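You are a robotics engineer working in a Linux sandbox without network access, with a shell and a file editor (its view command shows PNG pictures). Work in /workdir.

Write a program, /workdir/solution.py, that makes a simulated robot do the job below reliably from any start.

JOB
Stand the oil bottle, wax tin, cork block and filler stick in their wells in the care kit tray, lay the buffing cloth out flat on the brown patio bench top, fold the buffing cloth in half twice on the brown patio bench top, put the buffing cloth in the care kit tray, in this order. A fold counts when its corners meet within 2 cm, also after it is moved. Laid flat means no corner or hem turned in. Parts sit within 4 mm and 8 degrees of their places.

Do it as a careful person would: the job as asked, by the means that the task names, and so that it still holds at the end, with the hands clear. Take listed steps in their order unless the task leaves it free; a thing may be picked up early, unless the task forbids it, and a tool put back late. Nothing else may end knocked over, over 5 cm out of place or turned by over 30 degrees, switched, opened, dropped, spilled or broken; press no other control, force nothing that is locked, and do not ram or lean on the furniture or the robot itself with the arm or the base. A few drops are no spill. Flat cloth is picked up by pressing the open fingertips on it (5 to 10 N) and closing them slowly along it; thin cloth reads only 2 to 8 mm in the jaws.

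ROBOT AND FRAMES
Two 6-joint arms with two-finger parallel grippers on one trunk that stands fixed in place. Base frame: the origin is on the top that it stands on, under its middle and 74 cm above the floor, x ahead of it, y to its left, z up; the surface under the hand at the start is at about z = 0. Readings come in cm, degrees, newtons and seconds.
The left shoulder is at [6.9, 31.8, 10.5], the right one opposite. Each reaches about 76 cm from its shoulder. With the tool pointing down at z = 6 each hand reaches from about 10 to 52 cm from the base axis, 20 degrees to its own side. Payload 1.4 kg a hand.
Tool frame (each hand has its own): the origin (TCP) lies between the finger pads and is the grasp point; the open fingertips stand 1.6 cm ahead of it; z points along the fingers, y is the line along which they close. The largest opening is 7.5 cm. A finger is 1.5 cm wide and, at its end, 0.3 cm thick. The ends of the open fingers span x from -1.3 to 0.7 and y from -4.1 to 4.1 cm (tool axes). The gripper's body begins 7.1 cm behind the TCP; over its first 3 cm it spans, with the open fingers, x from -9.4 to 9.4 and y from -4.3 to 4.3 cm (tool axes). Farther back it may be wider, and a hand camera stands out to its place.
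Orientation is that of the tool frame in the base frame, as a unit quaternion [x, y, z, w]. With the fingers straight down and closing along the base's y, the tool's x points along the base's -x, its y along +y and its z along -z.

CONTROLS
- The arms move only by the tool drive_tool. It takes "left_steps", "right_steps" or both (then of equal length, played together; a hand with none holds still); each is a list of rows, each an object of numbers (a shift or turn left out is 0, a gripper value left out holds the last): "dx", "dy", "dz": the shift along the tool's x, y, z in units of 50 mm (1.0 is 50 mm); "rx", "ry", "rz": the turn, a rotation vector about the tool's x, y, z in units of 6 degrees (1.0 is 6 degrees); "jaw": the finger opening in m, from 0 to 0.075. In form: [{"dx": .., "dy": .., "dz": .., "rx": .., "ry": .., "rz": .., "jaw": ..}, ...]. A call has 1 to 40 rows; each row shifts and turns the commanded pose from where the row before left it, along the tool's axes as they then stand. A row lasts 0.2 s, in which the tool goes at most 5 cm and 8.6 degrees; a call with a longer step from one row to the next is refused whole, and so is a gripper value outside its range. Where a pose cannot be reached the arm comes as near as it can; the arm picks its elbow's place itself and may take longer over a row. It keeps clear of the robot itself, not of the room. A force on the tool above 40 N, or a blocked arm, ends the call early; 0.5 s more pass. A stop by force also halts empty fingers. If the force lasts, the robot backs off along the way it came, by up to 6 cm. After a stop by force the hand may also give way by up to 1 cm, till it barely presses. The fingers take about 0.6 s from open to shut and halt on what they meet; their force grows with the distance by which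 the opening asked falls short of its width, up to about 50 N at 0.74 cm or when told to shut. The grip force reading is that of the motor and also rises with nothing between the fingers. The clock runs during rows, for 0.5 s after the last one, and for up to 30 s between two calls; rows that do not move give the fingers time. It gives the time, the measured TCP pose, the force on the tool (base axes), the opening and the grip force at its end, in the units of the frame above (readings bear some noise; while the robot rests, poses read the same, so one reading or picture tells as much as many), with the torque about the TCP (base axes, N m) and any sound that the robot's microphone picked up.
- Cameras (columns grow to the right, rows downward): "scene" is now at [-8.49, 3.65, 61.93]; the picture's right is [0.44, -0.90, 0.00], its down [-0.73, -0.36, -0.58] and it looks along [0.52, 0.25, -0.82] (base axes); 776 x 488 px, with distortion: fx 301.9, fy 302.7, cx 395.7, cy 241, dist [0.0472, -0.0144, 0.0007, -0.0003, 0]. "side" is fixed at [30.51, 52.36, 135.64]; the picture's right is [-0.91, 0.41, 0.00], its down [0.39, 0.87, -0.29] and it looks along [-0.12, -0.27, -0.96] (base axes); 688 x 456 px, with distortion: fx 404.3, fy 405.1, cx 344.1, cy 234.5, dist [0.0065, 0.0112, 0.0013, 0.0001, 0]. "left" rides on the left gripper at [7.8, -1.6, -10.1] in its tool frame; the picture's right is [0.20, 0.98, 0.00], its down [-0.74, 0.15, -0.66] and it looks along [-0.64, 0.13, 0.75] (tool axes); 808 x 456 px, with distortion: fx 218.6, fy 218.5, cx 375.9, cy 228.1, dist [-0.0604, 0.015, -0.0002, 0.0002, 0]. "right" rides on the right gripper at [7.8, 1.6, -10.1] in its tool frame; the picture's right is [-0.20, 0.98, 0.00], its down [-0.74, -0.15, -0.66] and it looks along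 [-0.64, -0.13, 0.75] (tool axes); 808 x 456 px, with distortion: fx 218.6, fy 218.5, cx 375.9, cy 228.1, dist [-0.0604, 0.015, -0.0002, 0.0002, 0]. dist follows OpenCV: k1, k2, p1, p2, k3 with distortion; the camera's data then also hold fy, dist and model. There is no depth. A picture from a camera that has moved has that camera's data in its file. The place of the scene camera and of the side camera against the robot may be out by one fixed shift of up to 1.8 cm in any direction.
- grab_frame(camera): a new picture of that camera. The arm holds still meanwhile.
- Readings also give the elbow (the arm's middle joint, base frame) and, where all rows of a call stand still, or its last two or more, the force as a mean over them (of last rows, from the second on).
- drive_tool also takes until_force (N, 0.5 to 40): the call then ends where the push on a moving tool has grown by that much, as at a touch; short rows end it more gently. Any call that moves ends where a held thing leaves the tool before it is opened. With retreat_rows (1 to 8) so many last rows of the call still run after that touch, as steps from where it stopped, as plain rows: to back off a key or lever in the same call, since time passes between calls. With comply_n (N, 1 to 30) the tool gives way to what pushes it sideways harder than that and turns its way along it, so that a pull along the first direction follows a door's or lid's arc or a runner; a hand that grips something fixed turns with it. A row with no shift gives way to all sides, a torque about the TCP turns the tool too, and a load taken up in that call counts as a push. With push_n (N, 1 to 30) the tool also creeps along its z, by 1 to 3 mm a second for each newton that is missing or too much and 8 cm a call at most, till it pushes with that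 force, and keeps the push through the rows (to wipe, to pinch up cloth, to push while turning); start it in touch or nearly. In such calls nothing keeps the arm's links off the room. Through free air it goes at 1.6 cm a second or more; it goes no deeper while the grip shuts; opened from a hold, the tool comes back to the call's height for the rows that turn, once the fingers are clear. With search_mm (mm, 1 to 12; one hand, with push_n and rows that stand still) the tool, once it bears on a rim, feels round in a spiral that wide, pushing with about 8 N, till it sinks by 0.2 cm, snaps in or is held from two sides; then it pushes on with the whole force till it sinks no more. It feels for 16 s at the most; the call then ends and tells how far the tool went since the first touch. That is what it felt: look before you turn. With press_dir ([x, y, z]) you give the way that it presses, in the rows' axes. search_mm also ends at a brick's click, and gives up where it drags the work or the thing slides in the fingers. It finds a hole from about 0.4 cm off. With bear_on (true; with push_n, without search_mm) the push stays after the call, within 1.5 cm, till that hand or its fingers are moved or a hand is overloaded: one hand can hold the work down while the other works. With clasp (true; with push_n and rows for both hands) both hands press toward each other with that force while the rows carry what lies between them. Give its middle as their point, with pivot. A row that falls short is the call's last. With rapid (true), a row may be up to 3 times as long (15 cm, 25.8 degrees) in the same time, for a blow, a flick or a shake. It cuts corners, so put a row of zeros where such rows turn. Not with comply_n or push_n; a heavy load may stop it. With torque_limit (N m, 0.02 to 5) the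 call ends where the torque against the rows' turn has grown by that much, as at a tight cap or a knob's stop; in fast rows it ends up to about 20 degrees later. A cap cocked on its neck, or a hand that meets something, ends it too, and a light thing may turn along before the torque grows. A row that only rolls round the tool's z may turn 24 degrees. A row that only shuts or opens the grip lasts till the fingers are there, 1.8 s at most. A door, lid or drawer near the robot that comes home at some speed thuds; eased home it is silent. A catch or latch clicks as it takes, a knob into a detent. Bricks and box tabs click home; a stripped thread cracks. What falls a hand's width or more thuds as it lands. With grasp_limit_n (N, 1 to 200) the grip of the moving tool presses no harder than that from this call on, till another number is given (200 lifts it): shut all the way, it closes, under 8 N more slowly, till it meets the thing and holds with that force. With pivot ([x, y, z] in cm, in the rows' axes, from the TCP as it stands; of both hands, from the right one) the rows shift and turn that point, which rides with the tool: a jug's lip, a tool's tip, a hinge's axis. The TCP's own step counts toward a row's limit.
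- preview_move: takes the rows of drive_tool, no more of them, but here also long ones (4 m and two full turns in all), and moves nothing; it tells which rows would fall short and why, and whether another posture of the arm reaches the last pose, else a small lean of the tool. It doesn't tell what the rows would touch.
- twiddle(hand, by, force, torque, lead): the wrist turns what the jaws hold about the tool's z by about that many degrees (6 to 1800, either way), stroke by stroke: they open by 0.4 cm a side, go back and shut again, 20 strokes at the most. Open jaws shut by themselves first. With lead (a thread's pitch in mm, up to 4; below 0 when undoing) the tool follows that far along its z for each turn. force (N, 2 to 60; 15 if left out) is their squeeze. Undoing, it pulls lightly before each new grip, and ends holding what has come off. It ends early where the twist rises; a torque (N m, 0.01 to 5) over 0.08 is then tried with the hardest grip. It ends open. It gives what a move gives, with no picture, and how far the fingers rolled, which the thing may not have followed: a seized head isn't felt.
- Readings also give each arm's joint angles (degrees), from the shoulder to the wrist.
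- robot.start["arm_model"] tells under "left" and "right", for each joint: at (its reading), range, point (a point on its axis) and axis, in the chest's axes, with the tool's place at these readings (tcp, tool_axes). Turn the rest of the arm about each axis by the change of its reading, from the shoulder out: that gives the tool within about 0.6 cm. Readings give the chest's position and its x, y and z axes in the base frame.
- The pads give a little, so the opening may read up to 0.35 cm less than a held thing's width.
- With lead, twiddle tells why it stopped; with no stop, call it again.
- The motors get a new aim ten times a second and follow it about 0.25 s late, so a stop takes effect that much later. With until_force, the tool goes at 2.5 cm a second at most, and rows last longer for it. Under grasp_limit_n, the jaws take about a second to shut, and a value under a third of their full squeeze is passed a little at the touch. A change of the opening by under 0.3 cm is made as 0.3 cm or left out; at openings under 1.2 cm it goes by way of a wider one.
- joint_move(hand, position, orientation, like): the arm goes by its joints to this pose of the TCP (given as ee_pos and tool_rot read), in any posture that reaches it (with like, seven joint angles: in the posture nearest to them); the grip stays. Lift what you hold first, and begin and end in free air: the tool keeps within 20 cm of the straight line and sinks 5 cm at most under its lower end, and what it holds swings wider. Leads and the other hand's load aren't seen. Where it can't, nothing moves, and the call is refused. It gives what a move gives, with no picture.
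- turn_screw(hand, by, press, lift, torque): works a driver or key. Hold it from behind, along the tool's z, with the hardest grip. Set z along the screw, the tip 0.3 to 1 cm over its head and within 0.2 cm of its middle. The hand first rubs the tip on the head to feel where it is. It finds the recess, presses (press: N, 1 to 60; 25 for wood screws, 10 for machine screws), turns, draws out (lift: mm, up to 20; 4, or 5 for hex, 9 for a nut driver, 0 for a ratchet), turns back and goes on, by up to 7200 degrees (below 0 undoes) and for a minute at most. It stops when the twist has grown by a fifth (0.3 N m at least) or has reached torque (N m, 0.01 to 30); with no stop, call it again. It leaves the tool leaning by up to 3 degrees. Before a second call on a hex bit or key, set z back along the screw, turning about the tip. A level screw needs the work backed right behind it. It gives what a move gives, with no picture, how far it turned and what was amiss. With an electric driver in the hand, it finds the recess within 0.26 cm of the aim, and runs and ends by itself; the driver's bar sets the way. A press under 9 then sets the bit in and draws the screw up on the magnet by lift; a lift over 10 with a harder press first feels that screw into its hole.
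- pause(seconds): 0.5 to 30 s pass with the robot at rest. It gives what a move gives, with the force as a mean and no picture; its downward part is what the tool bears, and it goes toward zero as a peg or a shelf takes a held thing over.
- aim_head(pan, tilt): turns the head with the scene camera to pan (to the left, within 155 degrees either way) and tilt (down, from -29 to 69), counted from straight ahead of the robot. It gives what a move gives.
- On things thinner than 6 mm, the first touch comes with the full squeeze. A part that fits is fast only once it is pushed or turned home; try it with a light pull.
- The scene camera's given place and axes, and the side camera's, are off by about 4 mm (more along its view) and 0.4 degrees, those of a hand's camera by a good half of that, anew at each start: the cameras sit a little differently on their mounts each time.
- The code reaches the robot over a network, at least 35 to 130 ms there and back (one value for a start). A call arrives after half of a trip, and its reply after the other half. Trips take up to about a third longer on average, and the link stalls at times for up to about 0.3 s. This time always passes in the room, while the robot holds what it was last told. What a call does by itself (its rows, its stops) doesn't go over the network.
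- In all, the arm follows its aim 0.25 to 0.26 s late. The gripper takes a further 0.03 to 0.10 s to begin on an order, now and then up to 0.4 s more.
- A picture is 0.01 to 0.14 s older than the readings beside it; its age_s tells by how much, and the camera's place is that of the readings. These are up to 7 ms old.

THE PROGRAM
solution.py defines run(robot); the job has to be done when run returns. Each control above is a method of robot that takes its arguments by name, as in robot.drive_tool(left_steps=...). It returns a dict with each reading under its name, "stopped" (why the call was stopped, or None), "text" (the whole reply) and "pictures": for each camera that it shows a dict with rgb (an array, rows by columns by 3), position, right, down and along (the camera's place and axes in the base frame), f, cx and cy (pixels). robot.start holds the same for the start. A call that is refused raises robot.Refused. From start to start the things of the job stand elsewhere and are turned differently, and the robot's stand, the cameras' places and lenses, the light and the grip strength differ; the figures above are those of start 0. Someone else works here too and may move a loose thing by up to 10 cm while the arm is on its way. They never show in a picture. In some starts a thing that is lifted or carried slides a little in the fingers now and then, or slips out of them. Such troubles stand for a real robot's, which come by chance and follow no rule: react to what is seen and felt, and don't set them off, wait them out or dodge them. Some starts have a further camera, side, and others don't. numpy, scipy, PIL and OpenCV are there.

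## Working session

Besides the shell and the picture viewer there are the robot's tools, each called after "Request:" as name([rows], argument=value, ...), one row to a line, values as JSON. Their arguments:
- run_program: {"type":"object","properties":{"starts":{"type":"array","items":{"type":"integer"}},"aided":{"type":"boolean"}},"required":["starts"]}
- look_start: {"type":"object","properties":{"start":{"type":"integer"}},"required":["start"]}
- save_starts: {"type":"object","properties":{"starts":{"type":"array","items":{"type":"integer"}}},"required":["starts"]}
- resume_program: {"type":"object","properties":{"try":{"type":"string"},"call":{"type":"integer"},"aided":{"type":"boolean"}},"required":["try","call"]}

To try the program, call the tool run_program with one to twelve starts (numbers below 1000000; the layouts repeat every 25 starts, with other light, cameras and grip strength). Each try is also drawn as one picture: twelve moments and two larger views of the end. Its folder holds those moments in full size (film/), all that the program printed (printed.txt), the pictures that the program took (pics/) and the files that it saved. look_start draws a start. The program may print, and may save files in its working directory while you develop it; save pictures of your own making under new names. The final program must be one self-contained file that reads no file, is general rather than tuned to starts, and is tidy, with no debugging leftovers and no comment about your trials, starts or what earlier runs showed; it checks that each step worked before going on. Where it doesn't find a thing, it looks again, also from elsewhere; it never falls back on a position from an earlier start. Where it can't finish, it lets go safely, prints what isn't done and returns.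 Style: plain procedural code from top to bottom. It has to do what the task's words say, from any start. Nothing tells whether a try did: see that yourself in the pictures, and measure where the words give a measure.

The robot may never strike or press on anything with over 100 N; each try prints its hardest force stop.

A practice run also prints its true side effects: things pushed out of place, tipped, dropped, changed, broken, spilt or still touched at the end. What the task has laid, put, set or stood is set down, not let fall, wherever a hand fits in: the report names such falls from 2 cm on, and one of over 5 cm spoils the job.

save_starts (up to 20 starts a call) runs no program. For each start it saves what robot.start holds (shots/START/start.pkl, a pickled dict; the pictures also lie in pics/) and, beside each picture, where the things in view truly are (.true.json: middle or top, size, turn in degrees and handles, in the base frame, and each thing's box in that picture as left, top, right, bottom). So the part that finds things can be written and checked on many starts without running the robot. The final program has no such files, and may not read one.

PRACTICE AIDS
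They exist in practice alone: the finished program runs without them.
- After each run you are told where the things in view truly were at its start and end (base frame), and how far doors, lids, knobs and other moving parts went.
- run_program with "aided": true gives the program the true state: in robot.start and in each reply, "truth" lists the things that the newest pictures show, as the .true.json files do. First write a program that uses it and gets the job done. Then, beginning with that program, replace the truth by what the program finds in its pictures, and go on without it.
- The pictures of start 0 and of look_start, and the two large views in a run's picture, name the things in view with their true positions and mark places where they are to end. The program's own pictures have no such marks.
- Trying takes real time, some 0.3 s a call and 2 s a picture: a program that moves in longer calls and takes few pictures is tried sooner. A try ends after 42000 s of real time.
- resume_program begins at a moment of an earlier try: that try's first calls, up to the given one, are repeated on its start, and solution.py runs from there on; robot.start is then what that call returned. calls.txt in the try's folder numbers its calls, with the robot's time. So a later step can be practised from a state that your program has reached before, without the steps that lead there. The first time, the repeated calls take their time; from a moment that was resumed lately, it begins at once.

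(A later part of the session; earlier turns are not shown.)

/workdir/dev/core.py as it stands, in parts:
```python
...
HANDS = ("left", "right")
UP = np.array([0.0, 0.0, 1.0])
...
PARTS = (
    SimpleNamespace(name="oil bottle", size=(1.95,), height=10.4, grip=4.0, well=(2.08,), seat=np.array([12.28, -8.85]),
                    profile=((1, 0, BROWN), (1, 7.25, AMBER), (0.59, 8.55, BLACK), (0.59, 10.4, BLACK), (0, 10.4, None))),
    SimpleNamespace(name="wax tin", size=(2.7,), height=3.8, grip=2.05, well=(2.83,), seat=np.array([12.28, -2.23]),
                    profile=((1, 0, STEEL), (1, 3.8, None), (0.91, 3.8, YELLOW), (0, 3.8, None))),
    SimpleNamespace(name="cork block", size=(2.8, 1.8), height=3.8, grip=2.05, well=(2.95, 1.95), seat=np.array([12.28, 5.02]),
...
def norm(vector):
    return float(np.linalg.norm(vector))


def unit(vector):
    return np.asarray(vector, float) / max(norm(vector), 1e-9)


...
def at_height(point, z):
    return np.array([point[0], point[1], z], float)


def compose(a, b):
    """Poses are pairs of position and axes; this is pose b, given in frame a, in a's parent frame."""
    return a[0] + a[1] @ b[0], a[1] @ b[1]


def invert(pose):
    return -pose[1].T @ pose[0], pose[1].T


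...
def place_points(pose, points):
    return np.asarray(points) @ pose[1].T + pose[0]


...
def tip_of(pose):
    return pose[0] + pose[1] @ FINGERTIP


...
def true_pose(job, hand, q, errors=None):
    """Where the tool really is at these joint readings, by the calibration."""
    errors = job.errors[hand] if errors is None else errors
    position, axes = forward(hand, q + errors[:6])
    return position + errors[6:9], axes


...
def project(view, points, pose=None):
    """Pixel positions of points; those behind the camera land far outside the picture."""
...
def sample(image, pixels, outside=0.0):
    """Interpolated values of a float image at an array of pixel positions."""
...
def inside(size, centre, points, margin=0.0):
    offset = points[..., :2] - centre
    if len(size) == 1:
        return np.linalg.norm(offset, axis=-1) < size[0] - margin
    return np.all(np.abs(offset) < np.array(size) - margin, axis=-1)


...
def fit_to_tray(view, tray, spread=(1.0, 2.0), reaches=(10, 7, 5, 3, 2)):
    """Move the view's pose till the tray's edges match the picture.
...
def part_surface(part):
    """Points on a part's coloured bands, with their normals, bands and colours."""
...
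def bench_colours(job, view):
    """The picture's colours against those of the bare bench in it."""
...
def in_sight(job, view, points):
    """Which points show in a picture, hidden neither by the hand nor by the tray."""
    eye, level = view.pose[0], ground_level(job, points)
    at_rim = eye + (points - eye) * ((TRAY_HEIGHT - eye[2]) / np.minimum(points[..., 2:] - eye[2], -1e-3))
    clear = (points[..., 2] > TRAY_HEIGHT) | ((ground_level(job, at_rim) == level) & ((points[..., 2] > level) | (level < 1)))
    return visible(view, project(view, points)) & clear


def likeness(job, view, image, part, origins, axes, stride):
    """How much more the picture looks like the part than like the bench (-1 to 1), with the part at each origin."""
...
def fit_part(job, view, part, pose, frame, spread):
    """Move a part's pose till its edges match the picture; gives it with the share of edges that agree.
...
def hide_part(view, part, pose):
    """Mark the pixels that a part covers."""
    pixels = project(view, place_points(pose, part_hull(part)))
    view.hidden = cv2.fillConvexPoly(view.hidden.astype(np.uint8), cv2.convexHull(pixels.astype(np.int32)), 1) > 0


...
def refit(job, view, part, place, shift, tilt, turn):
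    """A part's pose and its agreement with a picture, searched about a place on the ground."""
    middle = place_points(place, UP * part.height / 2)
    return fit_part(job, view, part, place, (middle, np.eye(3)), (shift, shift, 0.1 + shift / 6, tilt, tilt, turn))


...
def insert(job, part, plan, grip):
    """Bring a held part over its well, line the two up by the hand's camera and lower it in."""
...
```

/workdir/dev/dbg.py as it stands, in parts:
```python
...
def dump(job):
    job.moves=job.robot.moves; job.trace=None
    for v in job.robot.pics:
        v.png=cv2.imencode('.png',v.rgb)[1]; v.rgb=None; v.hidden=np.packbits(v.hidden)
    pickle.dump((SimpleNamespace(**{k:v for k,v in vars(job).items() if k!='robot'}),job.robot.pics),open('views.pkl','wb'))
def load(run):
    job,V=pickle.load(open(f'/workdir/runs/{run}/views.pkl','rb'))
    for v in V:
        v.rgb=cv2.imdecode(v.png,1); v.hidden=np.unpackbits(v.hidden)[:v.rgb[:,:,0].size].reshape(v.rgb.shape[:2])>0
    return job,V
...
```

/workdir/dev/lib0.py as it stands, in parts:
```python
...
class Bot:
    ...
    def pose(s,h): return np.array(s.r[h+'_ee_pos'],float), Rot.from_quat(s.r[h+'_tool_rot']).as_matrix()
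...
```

```bash
cd /workdir/runs; for s in 0 14 10 11 15 18; do echo == $s; grep -E "plan|TROUBLE|STOP|hover|FAILED|down" 031_start$s/log.txt | awk '/^down/{printf "%s ", $0; next}{printf "\n%s ", $0}' | cut -c1-260; done; grep -h -A1 "at bottom" 031*/log.txt | grep -v -E "bottom|--"
```

```text
== 0

plan oil bottle True left 4.2 16 0 3.9 [53.36 29.56 -0.  ] [-0. -0.  1.] 
hover 0.63 [-0.33  0.46 -0.12] down [-0.06 -0.   -0.4 ] down [-0.04 -0.02  0.21] 
plan wax tin True left 8.9 24 324 5.4 [45.61 -4.74  0.02] [0. 0. 1.] 
hover 0.6 [ 0.7  -0.04  0.01] down [ 0.08  0.02 -0.25] down [ 0.33 -0.2   0.24] 
plan cork block False left 11.5 32 270 5.6 [54.92 11.17 -0.06] [-0.  0.  1.] 
hover 0.7 [-0.02 -0.26  0.01] 
plan cork block True left 3.9 4 0 3.6 [23.72 -5.98 -0.1 ] [-0. -0.  1.] 
hover 0.31 [ 0.63  0.12 -0.04] 
TROUBLE the cork block isn't where it was 
plan cork block True left 4.0 4 180 3.6 [16.74 -3.04 -0.  ] [-0. -0.  1.] 
hover 0.69 [ 0.77 -0.89  0.19] down [-0.03 -0.01  0.47] down [-0.01  0.04  0.5 ] down [-0.01  0.05  0.56] down [-0.03 -0.04 -0.28] down [-0.07 -0.02  0.39] down [-0.03 -0.03  0.45] down [0.03 0.08 0.52] down [-0.02 -0.03 -0.24] down [ 0.06 -0.04  0.44] down [0
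TROUBLE the cork block doesn't go into its well 
plan cork block True left 4.0 4 180 3.6 [23.31 -5.39 -0.  ] [-0.  0.  1.] 
hover 0.72 [ 0.7  -0.45  0.23] down [0.   0.19 0.6 ] down [0.   0.18 0.64] down [0.01 0.21 0.65] down [ 0.05 -0.03  0.6 ] down [0.16 0.18 0.58] down [0.17 0.24 0.62] down [ 0.06 -0.08  0.52] down [ 0.08 -0.01  0.51] down [ 0.11 -0.09  0.55] down [ 0.04 -0.1  -
plan filler stick True left 4.2 4 12 1.8 [42.21 34.68 -0.  ] [-0.  0.  1.] 
hover 0.6 [-0.03  0.3  -0.11] down [-0.04 -0.03 -0.37] down [-0.07  0.01  0.21] 
== 14

plan oil bottle True left 4.7 20 12 3.9 [55.61 39.4  -0.  ] [-0. -0.  1.] 
hover 0.62 [-0.3   0.63 -0.2 ] down [-0.03 -0.13 -0.22] down [ 0.07 -0.1   0.03] 
plan wax tin True left 11.0 40 324 5.4 [ 50.38 -11.73   0.02] [-0.  0.  1.] 
hover 0.71 [ 0.97 -0.21  0.22] down [ 0.07 -0.13 -0.22] down [ 0.17 -0.18 -0.05] 
plan cork block True left 7.0 16 0 3.6 [54.14 28.87 -0.02] [0. 0. 1.] 
hover 0.72 [-0.56  0.56  0.09] down [-0.02 -0.08 -0.28] down [-0.02 -0.11  0.35] down [-0.   -0.05  0.44] down [ 0.02 -0.12  0.47] down [-0.07 -0.01 -0.39] down [-0.01  0.04  0.41] down [-0.05  0.02  0.46] down [-0.01 -0.02  0.48] down [ 0.15 -0.01 -0.12] down
TROUBLE the cork block doesn't go into its well 
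plan cork block True left 3.8 0 180 3.6 [23.66 -5.28 -0.  ] [-0.  0.  1.] 
hover 0.85 [ 0.47 -0.34  0.1 ] down [ 0.02  0.05 -0.26] down [ 0.05 -0.13  0.36] down [ 0.03 -0.01  0.4 ] down [0.04 0.08 0.44] 
plan filler stick True left 4.9 16 348 1.8 [54.48 21.71  0.01] [-0.  0.  1.] 
hover 0.68 [-0.11  0.18 -0.08] down [ 0.04 -0.09 -0.06] down [0.01 0.07 0.01] 
== 10

plan oil bottle True left 3.8 12 12 3.9 [51.21 35.36 -0.  ] [-0. -0.  1.] 
hover 0.64 [-0.21  0.66 -0.04] down [-0.03 -0.11  0.04] down [-0.07 -0.15  0.15] 
plan wax tin True left 9.3 32 336 5.4 [56.76 -1.97  0.01] [-0.  0.  1.] 
hover 0.4 [-1.71  0.92 -0.21] 
TROUBLE the wax tin isn't where it was 
plan wax tin False right 5.6 24 84 5.4 [50.09  0.27  0.01] [0. 0. 1.] 
hover 0.66 [0.12 0.95 0.16] 
TROUBLE the right hand can't reach [50.2  0.9  8.2] 
plan wax tin True left 7.0 0 300 5.4 [25.08 -6.05  0.01] [-0.  0.  1.] 
hover 0.86 [ 0.03 -0.22 -0.14] down [-0.07  0.09  0.58] down [0.02 0.26 0.72] down [ 0.1  -0.05  0.69] down [0.12 0.21 0.22] down [0.05 0.13 0.34] down [0.08 0.29 0.09] 
plan cork block False left 7.8 20 270 5.6 [56.43 15.93 -0.03] [-0.  0.  1.] 
hover 0.68 [0.47 0.08 0.01] 
plan cork block True left 3.8 0 180 3.6 [24.95 -6.07  0.  ] [-0. -0.  1.] 
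hover 0.8 [-0.02 -0.08  0.  ] down [-0.15 -0.12 -0.26] down [-0.01 -0.06 -0.05] 
plan filler stick True left 5.3 20 312 1.8 [43.74 -7.72 -0.04] [-0. -0.  1.] 
hover 0.71 [ 0.28 -0.19  0.08] down [-0.03  0.01 -0.12] down [-0.09 -0.05 -0.04] 
== 11

plan oil bottle True left 4.7 20 0 3.9 [55.56 28.38 -0.  ] [-0. -0.  1.] 
hover 0.57 [-0.05  0.07 -0.07] down [-0.04 -0.19 -0.1 ] down [ 0.07 -0.05  0.39] down [ 0.07 -0.05  0.45] down [ 0.06 -0.06  0.38] 
plan wax tin True left 9.5 32 312 5.4 [57.03  5.52  0.  ] [-0. -0.  1.] 
hover 0.7 [ 0.33 -0.38 -0.11] 
TROUBLE the left hand can't reach [57.6  5.4  8.4] 
plan wax tin True left 8.8 24 300 5.4 [ 24.44 -11.45  -0.  ] [-0.  0.  1.] 
hover 0.77 [ 0.06 -0.77  0.13] down [-0.07 -0.13 -0.15] down [ 0.13 -0.09  0.16] 
plan cork block False left 8.5 20 270 5.6 [54.88 16.08 -0.05] [-0. -0.  1.] 
hover 0.69 [-0.15 -0.09 -0.09] 
plan cork block True left 3.8 4 0 3.6 [23.94 -9.18 -0.02] [-0. -0.  1.] 
hover 0.8 [-0.1  -0.23  0.14] down [-0.12 -0.04 -0.07] down [0.07 0.02 0.55] down [0.05 0.02 0.59] down [ 0.06 -0.01  0.61] down [-0.05 -0.04 -0.03] down [0.   0.   0.63] down [-0.   -0.01  0.7 ] down [-0.02  0.09  0.65] down [-0.02 -0.06 -0.27] down [-0.04 -0
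plan filler stick True left 8.5 36 312 1.8 [ 42.85 -14.92  -0.01] [-0. -0.  1.] 
hover 0.73 [ 0.47 -0.32  0.14] down [ 0.7  -0.36  0.65] down [ 0.88 -0.19  0.6 ] down [ 0.96 -0.21  0.63] down [ 0.35 -0.33 -0.07] down [ 0.41 -0.27 -0.04] 
== 15

plan oil bottle True left 4.2 16 348 3.9 [53.73 17.33  0.  ] [0. 0. 1.] 
hover 0.7 [ 0.24  0.36 -0.14] down [-0.03 -0.06 -0.17] down [ 0.02 -0.06 -0.13] 
plan wax tin True left 8.9 24 0 5.4 [60.54 29.27  0.05] [-0. -0.  1.] 
hover 0.64 [ 0.    0.76 -0.06] down [ 0.07 -0.01 -0.16] down [ 0.1  -0.08  0.02] 
plan cork block False right 5.3 20 0 3.6 [ 55.14 -10.16  -0.01] [0. 0. 1.] 
hover 0.75 [-0.17  0.11 -0.05] 
plan cork block True left 3.6 0 0 3.6 [24.13 -5.98  0.04] [ 0. -0.  1.] 
hover 0.78 [ 1.03 -0.05 -0.11] down [ 0.1   0.02 -0.09] down [ 0.01  0.03 -0.05] 
plan filler stick True left 7.0 28 312 1.8 [47.24 -6.91 -0.03] [-0.01 -0.    1.  ] 
hover 0.68 [ 0.43 -0.05  0.09] down [ 0.02 -0.   -0.21] down [ 0.06 -0.   -0.15] 
== 18

plan oil bottle True left 3.6 8 12 3.9 [46.87 41.72  0.  ] [-0. -0.  1.] 
hover 0.66 [ 0.05 -0.05 -0.16] down [-0.02  0.11 -0.66] down [-0.09  0.03 -0.21] 
plan wax tin True left 9.9 36 324 5.4 [55.88 -3.97  0.02] [-0. -0.  1.] 
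hover 0.61 [0.57 0.11 0.12] down [-0.01 -0.04 -0.15] down [ 0.05 -0.06 -0.08] 
plan cork block True left 6.5 16 0 3.6 [55.52 19.44 -0.06] [-0.  0.  1.] 
hover 0.78 [0.11 0.3  0.12] down [-0.06 -0.02 -0.06] down [-0.05 -0.02  0.21] 
plan filler stick True left 4.7 12 0 1.8 [54.56 26.44 -0.03] [-0. -0.  1.] 
hover 0.72 [ 0.15  0.26 -0.03] down [ 0.07 -0.02  0.94] down [0.01 0.2  1.05] down [0.1  0.18 1.1 ] down [0.03 0.05 1.04] down [-0.02 -0.02  1.09] down [-0.03 -0.04  1.04] down [-0.12 -0.12 -0.16] down [-0.16 -0.03  0.12] 
held [0.47 0.51 0.43] [ 0.06 -0.02  0.09] [ 0.05 -0.19 -0.03]
held [0.56 0.56 0.55] [-0.  0. -0.] [ 0.07 -0.06 -0.09]
held [0.74 0.84 0.84] [ 0.05  0.   -0.02] [-0.05  0.41  0.11]
held [0.63 0.7  0.73] [ 0.02 -0.01 -0.  ] [-0.    0.14 -0.09]
held [0.2  0.27 0.23] [0.03 0.02 0.  ] [-0.04  0.06 -0.01]
held [0.62 0.63 0.63] [-0.02 -0.01  0.01] [ 0.08 -0.08 -0.05]
held [0.83 0.83 0.81] [ 0.    0.02 -0.02] [-0.01 -0.   -0.  ]
held [0.92 0.92 0.92] [-0.03 -0.01  0.  ] [-0.   -0.24  0.06]
held [0.83 0.68 0.84] [ 0.02 -0.01 -0.04] [ 0.01 -0.07 -0.2 ]
held [0.47 0.47 0.47] [ 0.   -0.01  0.01] [ 0.   -0.02 -0.  ]
held [0.67 0.62 0.55] [0.13 0.   0.11] [-0.05 -0.39  0.05]
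held [0.67 0.74 0.71] [ 0.12 -0.02  0.03] [ 0.06 -0.68 -0.07]
held [0.7  0.77 0.69] [-0.02 -0.    0.02] [-0.   -0.03  0.04]
held [0.64 0.94 0.83] [0.   0.   0.29] [-0.01  1.38 -0.03]
held [0.69 0.75 0.69] [ 0.    0.05 -0.01] [-0.06  0.06  0.1 ]
held [0.64 0.75 0.73] [-0.01 -0.01  0.01] [ 0.07  0.02 -0.07]
held [0.79 0.82 0.79] [ 0.01 -0.   -0.01] [-0.01  0.17  0.01]
held [0.67 0.8  0.83] [ 0.11 -0.01  0.11] [-0.03  1.9   0.01]
held [0.3 0.3 0.3] [0.02 0.02 0.  ] [-0.03  0.02  0.01]
held [0.55 0.61 0.55] [ 0.   -0.02  0.02] [ 0.2   0.28 -0.16]
held [0.54 0.62 0.62] [ 0.03 -0.01  0.02] [ 0.05  0.3  -0.06]
held [0.83 0.81 0.84] [ 0.01 -0.   -0.01] [ 0.   -0.13 -0.08]
held [0.81 0.85 0.85] [ 0.01  0.01 -0.04] [-0.   -0.16 -0.09]
held [0.47 0.43 0.47] [0.04 0.   0.  ] [-0.01  0.05  0.  ]
held [0.78 0.71 0.76] [-0.01 -0.02  0.  ] [ 0.12 -0.04 -0.18]
held [0.68 0.71 0.66] [ 0.02 -0.02 -0.01] [ 0.1   0.17 -0.04]
held [0.73 0.75 0.75] [ 0.    0.01 -0.01] [ 0.1   0.22 -0.19]
held [0.71 0.63 0.94] [ 0.26 -0.02  0.1 ] [-0.    3.49 -0.07]
held [0.3  0.33 0.27] [ 0.03 -0.02  0.01] [ 0.03  0.03 -0.02]
held [0.57 0.66 0.62] [ 0.04 -0.01 -0.01] [ 0.03 -0.06 -0.03]
```

```bash
cd /workdir; cat > dev/t29.py <<'E'
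import sys; sys.path.insert(0,'/workdir/dev')
from dbg import *
import glob
for d in sorted(glob.glob('/workdir/runs/031*')):
    run=d.split('/')[-1]; job,V=load(run); print(run)
    for v in V:
        F=getattr(v,'fits',[])
        if v.cam in HANDS and F and F[0][0]==sys.argv[1]:
            t=[t for n,t in v.truth.items() if n.endswith(F[0][0])][0]; T=true_pose(job,v.cam,v.q)
            print('  ',v.cam,len(F),'true',t['centre'],t['tilt'],t['foot_top_z'][0],'tip',tip_of(T),'tip-truefoot',round(tip_of(T)[2]-t['foot_top_z'][0],2),'fit foot',[round(float(f[1][0][2]),2) for f in F])
E
python3 dev/t29.py "cork block" | head -70
```

```text
031_start0
   left 2 true [54.7, 11.2, 1.9] 0 0.0 tip [54.3  13.31  6.81] tip-truefoot 6.81 fit foot [-0.03, -0.04]
   left 3 true [55.5, 10.9, 5.9] 1 4.0 tip [54.97 10.42  6.66] tip-truefoot 2.66 fit foot [4.52, 4.51, 4.53]
   left 3 true [23.1, -5.7, 6.0] 2 4.1 tip [23.82 -5.91  6.87] tip-truefoot 2.77 fit foot [4.75, 4.88, 4.88]
   left 3 true [23.1, -5.5, 2.0] 2 0.0 tip [23.91 -6.05  2.71] tip-truefoot 2.71 fit foot [0.58, 0.6, 0.58]
   left 2 true [16.6, -3.0, 1.9] 0 0.0 tip [23.64 -5.36  5.77] tip-truefoot 5.77 fit foot [-0.1, -0.13]
   left 2 true [16.6, -3.0, 1.9] 0 0.0 tip [16.79 -2.6   6.14] tip-truefoot 6.14 fit foot [0.08, 0.19]
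   left 3 true [16.8, -3.1, 5.9] 1 3.9 tip [17.32 -3.54  6.46] tip-truefoot 2.56 fit foot [4.34, 4.53, 4.39]
   left 3 true [32.8, 24.5, 8.8] 1 6.8 tip [32.99 24.38  8.69] tip-truefoot 1.89 fit foot [6.61, 6.65, 6.63]
   left 3 true [28.4, 25.5, 8.7] 4 6.6 tip [28.63 25.28  8.69] tip-truefoot 2.09 fit foot [6.6, 7.23, 6.64]
   left 3 true [36.7, 23.8, 8.1] 4 6.1 tip [36.87 23.59  8.01] tip-truefoot 1.91 fit foot [6.56, 6.67, 6.63]
   left 3 true [30.7, 24.9, 8.2] 4 6.1 tip [30.92 24.73  8.1 ] tip-truefoot 2.0 fit foot [6.65, 6.52, 6.62]
   left 2 true [23.1, -5.3, 1.9] 0 0.0 tip [23.27 -4.85  6.02] tip-truefoot 6.02 fit foot [0.2, 0.22]
   left 3 true [23.4, -5.4, 6.1] 1 4.2 tip [23.72 -5.62  6.64] tip-truefoot 2.44 fit foot [4.57, 4.68, 4.6]
   left 3 true [32.5, 24.5, 8.6] 1 6.7 tip [32.69 24.4   8.62] tip-truefoot 1.92 fit foot [6.56, 6.59, 6.56]
   left 3 true [28.5, 25.4, 8.7] 3 6.6 tip [28.72 25.26  8.61] tip-truefoot 2.01 fit foot [6.62, 6.85, 6.78]
   left 3 true [36.3, 23.6, 8.2] 10 5.9 tip [36.66 23.58  8.04] tip-truefoot 2.14 fit foot [6.24, 6.81, 6.34]
   left 3 true [30.5, 25.0, 8.6] 9 6.3 tip [30.99 24.84  8.32] tip-truefoot 2.02 fit foot [6.65, 7.46, 6.72]
   left 3 true [44.8, 22.0, 3.0] 2 1.0 tip [45.67 21.99  2.6 ] tip-truefoot 1.6 fit foot [0.98, 1.03, 0.94]
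031_start10
   left 2 true [55.9, 16.3, 1.9] 0 0.0 tip [55.86 17.4   5.98] tip-truefoot 5.98 fit foot [-0.02, -0.07]
   left 3 true [55.4, 16.5, 6.3] 0 4.3 tip [57.1  15.99  6.54] tip-truefoot 2.24 fit foot [4.53, 4.21, 4.31]
   left 3 true [23.9, -5.2, 6.8] 3 4.8 tip [23.99 -5.88  7.15] tip-truefoot 2.35 fit foot [4.8, 4.79, 4.8]
   left 3 true [24.2, -5.6, 2.0] 3 0.0 tip [23.94 -6.19  2.31] tip-truefoot 2.31 fit foot [-0.04, -0.04, -0.04]
   left 2 true [24.2, -5.6, 1.9] 0 0.0 tip [25.07 -5.94  5.85] tip-truefoot 5.85 fit foot [0.01, -0.0]
   left 3 true [24.3, -5.4, 5.9] 0 4.0 tip [24.69 -5.97  6.26] tip-truefoot 2.26 fit foot [4.09, 4.14, 4.09]
   left 3 true [33.4, 24.2, 8.5] 1 6.5 tip [33.58 24.15  8.56] tip-truefoot 2.06 fit foot [6.4, 6.42, 6.41]
   left 3 true [44.8, 21.9, 2.6] 1 0.7 tip [45.01 22.04  2.6 ] tip-truefoot 1.9 fit foot [0.48, -0.5, 0.54]
031_start11
   left 2 true [54.4, 16.1, 1.9] 0 0.0 tip [54.11 17.64  6.83] tip-truefoot 6.83 fit foot [-0.15, -0.17]
   left 3 true [54.6, 15.9, 6.0] 1 4.0 tip [54.82 15.91  6.94] tip-truefoot 2.94 fit foot [4.29, 3.9, 4.27]
   left 3 true [23.4, -9.1, 5.9] 4 3.9 tip [23.96 -9.05  7.38] tip-truefoot 3.48 fit foot [4.68, 4.55, 4.63]
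   left 3 true [23.3, -9.0, 2.0] 4 0.0 tip [24.01 -9.09  3.4 ] tip-truefoot 3.4 fit foot [0.68, 0.41, 0.5]
   left 2 true [23.3, -9.0, 1.9] 0 0.0 tip [23.82 -8.43  6.04] tip-truefoot 6.04 fit foot [0.08, 0.12]
   left 3 true [23.6, -9.2, 6.7] 1 4.7 tip [23.76 -8.92  6.65] tip-truefoot 1.95 fit foot [4.87, 4.94, 4.93]
   left 3 true [33.2, 20.8, 7.8] 3 5.8 tip [33.25 20.85  8.15] tip-truefoot 2.35 fit foot [6.38, 6.11, 6.37]
   left 3 true [29.3, 22.1, 8.1] 0 6.2 tip [29.41 22.09  8.38] tip-truefoot 2.18 fit foot [6.6, 6.01, 6.6]
   left 3 true [37.0, 19.6, 7.7] 1 5.8 tip [37.01 19.64  8.21] tip-truefoot 2.41 fit foot [6.37, 6.0, 6.11]
   left 3 true [44.8, 16.9, 2.6] 1 0.6 tip [44.88 17.1   3.02] tip-truefoot 2.42 fit foot [0.79, 0.52, 0.65]
031_start14
   left 2 true [53.9, 28.9, 1.9] 0 0.0 tip [53.65 27.71  6.36] tip-truefoot 6.36 fit foot [0.06, -0.01]
   left 3 true [53.7, 29.0, 6.9] 1 5.0 tip [53.49 29.31  6.61] tip-truefoot 1.61 fit foot [5.05, 4.86, 4.95]
   left 3 true [32.9, 24.7, 8.4] 1 6.4 tip [33.09 24.41  8.25] tip-truefoot 1.85 fit foot [6.69, 6.51, 6.58]
   left 3 true [29.0, 25.3, 8.5] 1 6.5 tip [29.09 25.06  8.31] tip-truefoot 1.81 fit foot [6.75, 6.57, 6.94]
   left 3 true [36.3, 23.7, 8.3] 1 6.4 tip [36.51 23.51  8.12] tip-truefoot 1.72 fit foot [6.56, 6.37, 6.67]
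   left 3 true [30.9, 24.8, 8.3] 4 6.2 tip [31.06 24.63  8.17] tip-truefoot 1.97 fit foot [6.73, 6.78, 6.77]
   left 2 true [23.3, -5.3, 1.9] 0 0.0 tip [23.44 -5.11  5.9 ] tip-truefoot 5.9 fit foot [0.1, 0.1]
   left 3 true [23.6, -5.3, 6.0] 1 4.1 tip [23.71 -5.3   6.03] tip-truefoot 1.93 fit foot [4.31, 4.41, 4.36]
   left 3 true [32.9, 24.5, 8.6] 0 6.7 tip [32.95 24.37  8.25] tip-truefoot 1.55 fit foot [6.55, 6.75, 6.63]
   left 3 true [44.7, 22.1, 2.8] 1 0.9 tip [44.77 22.3   2.42] tip-truefoot 1.52 fit foot [0.9, 0.75, 0.81]
031_start15
   right 2 true [54.7, -10.0, 1.9] 0 0.0 tip [ 53.59 -11.38   6.48] tip-truefoot 6.48 fit foot [-0.06, -0.08]
   right 3 true [54.7, -10.2, 6.7] 1 4.7 tip [ 54.94 -10.09   6.45] tip-truefoot 1.75 fit foot [4.71, 4.72, 4.81]
   right 3 true [24.4, -5.9, 6.7] 1 4.7 tip [24.05 -6.52  6.35] tip-truefoot 1.65 fit foot [4.61, 4.36, 4.62]
   right 3 true [24.5, -5.5, 1.9] 1 0.0 tip [24.11 -6.38  1.61] tip-truefoot 1.61 fit foot [-0.12, -0.1, -0.06]
   left 2 true [24.5, -5.5, 1.9] 0 0.0 tip [24.   -5.97  5.89] tip-truefoot 5.89 fit foot [-0.01, -0.07]
   left 3 true [24.5, -5.5, 6.2] 0 4.3 tip [24.79 -5.62  6.18] tip-truefoot 1.88 fit foot [4.3, 4.25, 4.27]
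   left 3 true [32.9, 24.3, 8.4] 0 6.5 tip [32.93 24.37  8.32] tip-truefoot 1.82 fit foot [6.42, 6.33, 6.41]
   left 3 true [44.6, 22.1, 2.6] 1 0.6 tip [44.72 22.22  2.43] tip-truefoot 1.83 fit foot [0.47, 0.59, 0.52]
031_start17
031_start18
   left 2 true [55.3, 19.3, 1.9] 0 0.0 tip [54.62 19.84  6.86] tip-truefoot 6.86 fit foot [0.06, 0.11]
   left 3 true [55.5, 19.7, 6.4] 1 4.5 tip [55.72 19.62  6.79] tip-truefoot 2.29 fit foot [4.55, 4.55, 4.66]
   left 3 true [33.1, 27.9, 8.4] 1 6.5 tip [33.14 27.95  8.68] tip-truefoot 2.18 fit foot [6.53, 6.68, 6.63]
   left 3 true [44.8, 27.1, 2.7] 3 0.6 tip [44.75 27.25  2.9 ] tip-truefoot 2.3 fit foot [0.84, 0.2, 0.69]
031_start4
```

```bash
cd /workdir; cat > dev/t30.py <<'E'
import sys; sys.path.insert(0,'/workdir/dev')
from dbg import *
import glob
# held pictures over the tray: camera pose from the tray, so part pose can be compared with truth
S=[]
for d in sorted(glob.glob('/workdir/runs/031*')):
    run=d.split('/')[-1]; job,V=load(run)
    for v in V:
        F=getattr(v,'fits',[])
        if v.cam in HANDS and len(F)==3:
            part=[p for p in PARTS if p.name==F[0][0]][0]; t=[t for n,t in v.truth.items() if n.endswith(part.name)][0]
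            tr=v.truth['care kit tray']; tray=(at_height(np.add(tr['top'][:2],(3.93,0)),0) if 'top' in tr else at_height(tr['centre'],0),np.eye(3))
            if not inside((14,16),tray[0][:2],np.array(t['centre'])) or t['foot_top_z'][0]<4: continue
            h=v.hidden.copy(); hide_part(v,part,F[0][1]); b=v.pose
            m=fit_to_tray(v,job.tray,(.5,.7)); f=v.pose; v.pose=b; v.hidden=h
            if not m or len(m.points)<120: continue
            true=place_points(compose(b,invert(f)),np.array(t['centre'])-tray[0]+job.tray[0])
            print(run[9:],part.name[:4],*[ (place_points(x[1],UP*part.height/2)-true).round(1) for x in F])
            S.append((run,part.name,v,true,job))
pickle.dump(S,open('/tmp/held.pkl','wb'))
E
python3 dev/t30.py; grep held runs/031_start11/log.txt | cut -c1-100 | sed -n 5,22p
```

```text
0 oil  [ 0.1 -0.   0.3] [ 0.3 -0.1  0. ] [ 0.  -0.   0.3]
0 wax  [ 0.3 -0.1 -0.1] [ 0.2 -0.1 -0. ] [ 0.3 -0.1 -0.1]
0 cork [ 0.3  0.  -0.3] [ 0.3  0.1 -0.3] [ 0.3  0.  -0.3]
0 cork [ 0.2 -0.  -0.3] [-0.  -0.   0.4] [ 0.2 -0.  -0.2]
0 cork [-0.  -0.   0.4] [-0.1 -0.   0.5] [-0.1 -0.   0.5]
0 cork [-0.1 -0.   0.3] [-0.1 -0.   0.2] [-0.1 -0.   0.3]
0 cork [ 0.3  0.1 -0.1] [ 0.3  0.1 -0.1] [ 0.3  0.  -0.1]
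0 cork [ 0.2  0.  -0.2] [0. 0. 0.] [ 0.1  0.  -0. ]
0 cork [ 0.2 -0.  -0. ] [-0.1  0.   0.5] [0.2 0.  0.1]
0 cork [ 0.2 -0.  -0. ] [-0.2 -0.   0.8] [ 0.2 -0.   0. ]
0 fill [-0.1 -0.1  0.1] [-1.1 -0.  -0.5] [-0.1 -0.1  0.1]
10 oil  [ 0.4 -0.2 -0.2] [ 0.4 -0.2 -0.2] [ 0.4 -0.2 -0.2]
10 wax  [ 0.2  0.1 -0.2] [ 0.2  0.1 -0.2] [ 0.2  0.1 -0.2]
10 wax  [ 0.2  0.2 -0.2] [ 0.2  0.2 -0.2] [ 0.2  0.2 -0.2]
10 cork [ 0.1  0.1 -0.2] [ 0.1  0.1 -0.2] [ 0.1  0.1 -0.2]
10 fill [ 0.2  0.1 -0.1] [ 0.2  0.1 -0.1] [ 0.3  0.1 -0.2]
11 oil  [ 0.1 -0.   0.1] [ 0.3 -0.1 -0.1] [ 0.2 -0.1 -0. ]
11 wax  [ 0.3 -0.1  0. ] [ 0.3 -0.1  0.1] [ 0.3 -0.1  0.1]
11 cork [-0.  -0.   0.7] [ 0.  -0.   0.4] [-0.1 -0.   0.7]
11 cork [-0.1 -0.1  0.6] [ 0. -0. -0.] [-0.2 -0.1  0.6]
11 cork [-0.1  0.   0.8] [-0.   0.   0.4] [-0.1  0.   0.5]
11 fill [ 0.4 -0.3 -0.6] [ 0.4 -0.3 -0.6] [ 0.4 -0.3 -0.6]
11 fill [ 0.7 -0.4 -0.4] [ 0.5 -0.3 -0.3] [ 0.7 -0.4 -0.4]
14 oil  [ 0.3 -0.1  0. ] [ 0.3 -0.1 -0. ] [ 0.3 -0.1 -0. ]
14 wax  [ 0.3 -0.3 -0.1] [ 0.2 -0.2 -0. ] [ 0.4 -0.3 -0.1]
14 cork [ 0.1 -0.1  0.2] [ 0.2 -0.1  0. ] [ 0.1 -0.1  0.1]
14 cork [ 0.1 -0.   0.1] [ 0.3 -0.  -0. ] [ 0.  -0.1  0.3]
14 cork [ 0.1 -0.1  0.2] [ 0.3 -0.1 -0. ] [ 0.1 -0.1  0.3]
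14 cork [ 0.  -0.   0.3] [-0.  -0.   0.4] [ 0.  -0.   0.4]
14 cork [ 0.2 -0.  -0.1] [ 0.1 -0.   0.1] [ 0.2 -0.  -0. ]
14 fill [ 0.  -0.1  0.1] [-0.8 -0.1 -0.6] [ 0.  -0.1  0.1]
15 oil  [ 0.3 -0.1  0. ] [ 0.3 -0.1 -0. ] [ 0.3 -0.1 -0. ]
15 wax  [ 0.  -0.1  0.1] [ 0.1 -0.2 -0. ] [ 0.1 -0.1  0. ]
15 cork [ 0.  0. -0.] [ 0.1  0.1 -0.1] [ 0.1  0.1 -0. ]
15 fill [ 0.1 -0.   0. ] [ 0.1 -0.  -0. ] [ 0.1 -0.  -0. ]
17 oil  [ 0.3 -0.1  0. ] [ 0.3 -0.1  0. ] [ 0.4 -0.2  0.1]
18 oil  [ 0.3 -0.2 -0.1] [ 0.4 -0.2 -0.1] [ 0.4 -0.2 -0.1]
18 wax  [ 0.2 -0.1 -0. ] [ 0.2 -0.1 -0. ] [ 0.2 -0.1 -0. ]
18 cork [0.1 0.  0.1] [-0.   0.   0.2] [0.  0.  0.2]
18 fill [-0.   0.   0.2] [-0.   0.   0.2] [-0.   0.   0.2]
18 fill [-0.1  0.1  0.2] [0.  0.1 0.1] [-0.1  0.1  0.2]
18 fill [-0.   0.   0.2] [-1.1 -0.  -0.7] [-0.   0.   0.2]
held [0.7  0.78 0.82] [-0.09  0.05 -0.08] [ 0.03  0.3  -0.09]
held [0.78 0.79 0.76] [ 0.24 -0.    0.09] [ 0.   -0.88 -0.  ]
held [0.67 0.74 0.71] [ 0.12 -0.02  0.03] [ 0.06 -0.68 -0.07]
held [0.57 0.7  0.76] [-0.2   0.03  0.35] [ 0.   -5.72  0.03]
held [0.73 0.73 0.7 ] [-0.02  0.01  0.04] [ 0.01 -0.03  0.07]
held [0.7  0.77 0.69] [-0.02 -0.    0.02] [-0.   -0.03  0.04]
held [0.52 0.67 0.67] [-0.29  0.01 -0.14] [ 0.01 -1.14 -0.09]
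held [0.71 0.8  0.74] [0.08 0.02 0.03] [-0.03  0.05  0.14]
held [0.8  0.88 0.84] [ 0.07 -0.01  0.01] [-0.01  0.03  0.23]
held [0.44 0.93 0.88] [-0.05 -0.    0.42] [-0.01 -1.79 -0.02]
held [0.64 0.94 0.83] [0.   0.   0.29] [-0.01  1.38 -0.03]
held [0.6  0.79 0.77] [-0.36 -0.04  0.23] [ 0.06 -1.09 -0.13]
held [0.73 0.73 0.73] [-0.01 -0.    0.01] [ 0.03 -0.12 -0.05]
held [0.67 0.81 0.73] [ 0.09  0.02 -0.03] [-0.02  0.32  0.03]
held [0.69 0.75 0.69] [ 0.    0.05 -0.01] [-0.06  0.06  0.1 ]
```

```bash
cd /workdir; cat > dev/t31.py <<'E'
import sys; sys.path.insert(0,'/workdir/dev')
from dbg import *
import glob
for d in sorted(glob.glob('/workdir/runs/031*')):
    run=d.split('/')[-1]; job,V=load(run); W=[v for v in V if v.cam in HANDS and getattr(v,'fits',[])]
    for k,v in enumerate(W[:-2]):
        F=v.fits
        if len(F)==2 and len(W[k+1].fits)==3:
            part=[p for p in PARTS if p.name==F[0][0]][0]; pl=F[0][1]; mid=place_points(pl,UP*part.height/2)
            out=[]
            sight=unit(mid-v.pose[0]); fr=np.array([unit(np.cross(sight,UP)),np.cross(sight,unit(np.cross(sight,UP))),sight]).T
            for frame,sp in (((mid,np.eye(3)),(.5,.5,.5,.5,.5,3)),((mid,fr),(.1,.1,.7,.5,.5,.5))):
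                p,a=fit_part(job,v,part,pl,frame,sp); out+= [round(p[0][2],2),round(a,2),'|']
            def tf(w): return tip_of(true_pose(job,w.cam,w.q))[2]-[t for n,t in w.truth.items() if n.endswith(part.name)][0]['foot_top_z'][0]
            print(run[9:],part.name[:4],v.cam,pl[0].round(1),*out,'arm z err vs next',round(tf(W[k+1])-tf(W[k+2]),2))
E
python3 dev/t31.py
```

```text
0 oil  left [53.  30.  -0.1] -0.54 0.68 | -0.59 0.67 | arm z err vs next -0.34
0 wax  left [46.2 -4.7  0.1] 0.03 0.6 | -0.02 0.6 | arm z err vs next 0.08
0 cork left [54.9 10.9 -0. ] -0.06 0.71 | -0.06 0.71 | arm z err vs next -0.12
0 cork left [17.3 -3.6  0.1] 0.33 0.7 | -0.14 0.48 | arm z err vs next 0.68
0 cork left [24.  -5.8  0.2] 0.35 0.78 | 0.35 0.76 | arm z err vs next 0.52
0 fill left [42.1 35.  -0.1] -0.29 0.61 | -0.33 0.62 | arm z err vs next -0.08
10 oil  left [51. 36. -0.] -0.49 0.65 | -0.53 0.66 | arm z err vs next -0.22
10 wax  left [25.1 -6.3 -0.1] -0.16 0.87 | -0.15 0.87 | arm z err vs next 0.12
10 cork left [56.9 16.  -0. ] -0.08 0.7 | -0.07 0.7 | arm z err vs next -0.12
10 cork left [24.9 -6.2  0. ] 0.0 0.78 | -0.01 0.81 | arm z err vs next 0.2
10 fill left [44.  -7.9  0. ] 0.06 0.74 | 0.06 0.74 | arm z err vs next 0.12
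11 oil  left [55.5 28.4 -0.1] -0.46 0.62 | -0.5 0.63 | arm z err vs next -0.31
11 wax  left [57.3  5.2 -0. ] -0.14 0.7 | -0.13 0.7 | arm z err vs next -3.88
11 wax  left [ 24.4 -12.1   0.2] 0.16 0.76 | 0.51 0.6 | arm z err vs next 0.1
11 cork left [54.7 16.  -0.1] -0.23 0.71 | -0.22 0.71 | arm z err vs next -0.55
11 cork left [23.9 -9.4  0.1] 0.19 0.84 | 0.19 0.85 | arm z err vs next -0.4
11 fill left [ 43.2 -15.2   0.2] 0.17 0.72 | 0.16 0.7 | arm z err vs next 0.28
14 oil  left [55.3 40.  -0.1] -0.33 0.68 | -0.36 0.69 | arm z err vs next -0.25
14 wax  left [ 51.2 -11.9   0.3] 0.24 0.71 | 0.24 0.71 | arm z err vs next 0.08
14 cork left [53.6 29.4  0.1] -0.01 0.72 | 0.02 0.75 | arm z err vs next -0.24
14 cork left [24.1 -5.6  0.1] 0.13 0.86 | 0.13 0.86 | arm z err vs next 0.38
14 fill left [54.4 21.9 -0.1] -0.23 0.68 | -0.27 0.69 | arm z err vs next -0.17
15 oil  left [53.9 17.7 -0.1] -0.26 0.71 | -0.26 0.71 | arm z err vs next -0.18
15 wax  left [60.5 30.   0. ] -0.04 0.64 | -0.04 0.64 | arm z err vs next -0.22
15 cork right [ 55.  -10.   -0.1] -0.11 0.76 | -0.1 0.76 | arm z err vs next 0.1
15 cork left [25.1 -6.  -0. ] -0.16 0.81 | -0.17 0.79 | arm z err vs next 0.06
15 fill left [47.6 -6.9  0.1] 0.08 0.66 | 0.09 0.65 | arm z err vs next -0.14
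17 oil  left [53.6  7.7  0.1] 0.01 0.71 | -0.0 0.71 | arm z err vs next -0.05
18 oil  left [46.9 41.7 -0.1] -0.27 0.69 | -0.29 0.67 | arm z err vs next -0.16
18 wax  left [56.3 -3.8  0.2] 0.23 0.59 | 0.23 0.61 | arm z err vs next 0.32
18 cork left [55.6 19.7  0.1] 0.17 0.77 | 0.17 0.79 | arm z err vs next 0.11
18 fill left [54.7 26.7 -0. ] -0.1 0.72 | -0.11 0.72 | arm z err vs next 0.07
4 oil  right [ 46.8 -10.3  -0.2] -0.44 0.7 | -0.45 0.72 | arm z err vs next 0.03
```

```bash
cd /workdir; cat > dev/t32.py <<'E'
import sys; sys.path.insert(0,'/workdir/dev')
from dbg import *
import glob
part=PARTS[1]
for d in sorted(glob.glob('/workdir/runs/031*')):
    run=d.split('/')[-1]; job,V=load(run); W=[v for v in V if v.cam=='scene']
    for v in (W[1],W[-3] if run.endswith('t4') else W[-1]):
        t=v.truth['wax tin']; pl=(at_height(t['centre'],t['foot_top_z'][0])+at_height(job.tray[0]-at_height(V[0].truth['care kit tray']['top'],0)-(3.93,0,0),0),np.eye(3))
        pl,a=refit(job,v,part,pl,.15,.5,2); im=bench_colours(job,v)
        P,N,B,C=part_surface(part); P=place_points(pl,P); s=v.pose[0]-P; sh=((s*N).sum(1)>.25*np.linalg.norm(s,axis=1))&in_sight(job,v,P); seen=sample(im,project(v,P))
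        print(run[9:],t['centre'],round(a,2),[(int((sh&(B==b)).sum()),np.median(seen[sh&(B==b)],0).round(2),seen[sh&(B==b)].std(0).round(2)) for b in (0,2)],likeness(job,v,im,part,pl[0][None],pl[1],1))
E
python3 dev/t32.py
```

```text
0 [45.4, -4.7, 1.9] 0.81 [(18, array([-0.5 , -0.  ,  0.02], dtype=float32), array([0.06, 0.02, 0.02], dtype=float32)), (48, array([ 0.29, -0.07,  0.69], dtype=float32), array([0.14, 0.01, 0.13], dtype=float32))] [0.74]
0 [44.8, 14.8, 2.5] 0.82 [(12, array([-0.75, -0.37, -0.18], dtype=float32), array([0.11, 0.08, 0.08], dtype=float32)), (48, array([ 0.26, -0.07,  0.67], dtype=float32), array([0.14, 0.02, 0.13], dtype=float32))] [0.29]Traceback (most recent call last):
  File "/workdir/dev/t32.py", line 8, in <module>
    t=v.truth['wax tin']; pl=(at_height(t['centre'],t['foot_top_z'][0])+at_height(job.tray[0]-at_height(V[0].truth['care kit tray']['top'],0)-(3.93,0,0),0),np.eye(3))
                                                                                                        ~~~~~~~~~~~~~~~~~~~~~~~~~~~^^^^^^^
KeyError: 'top'
```

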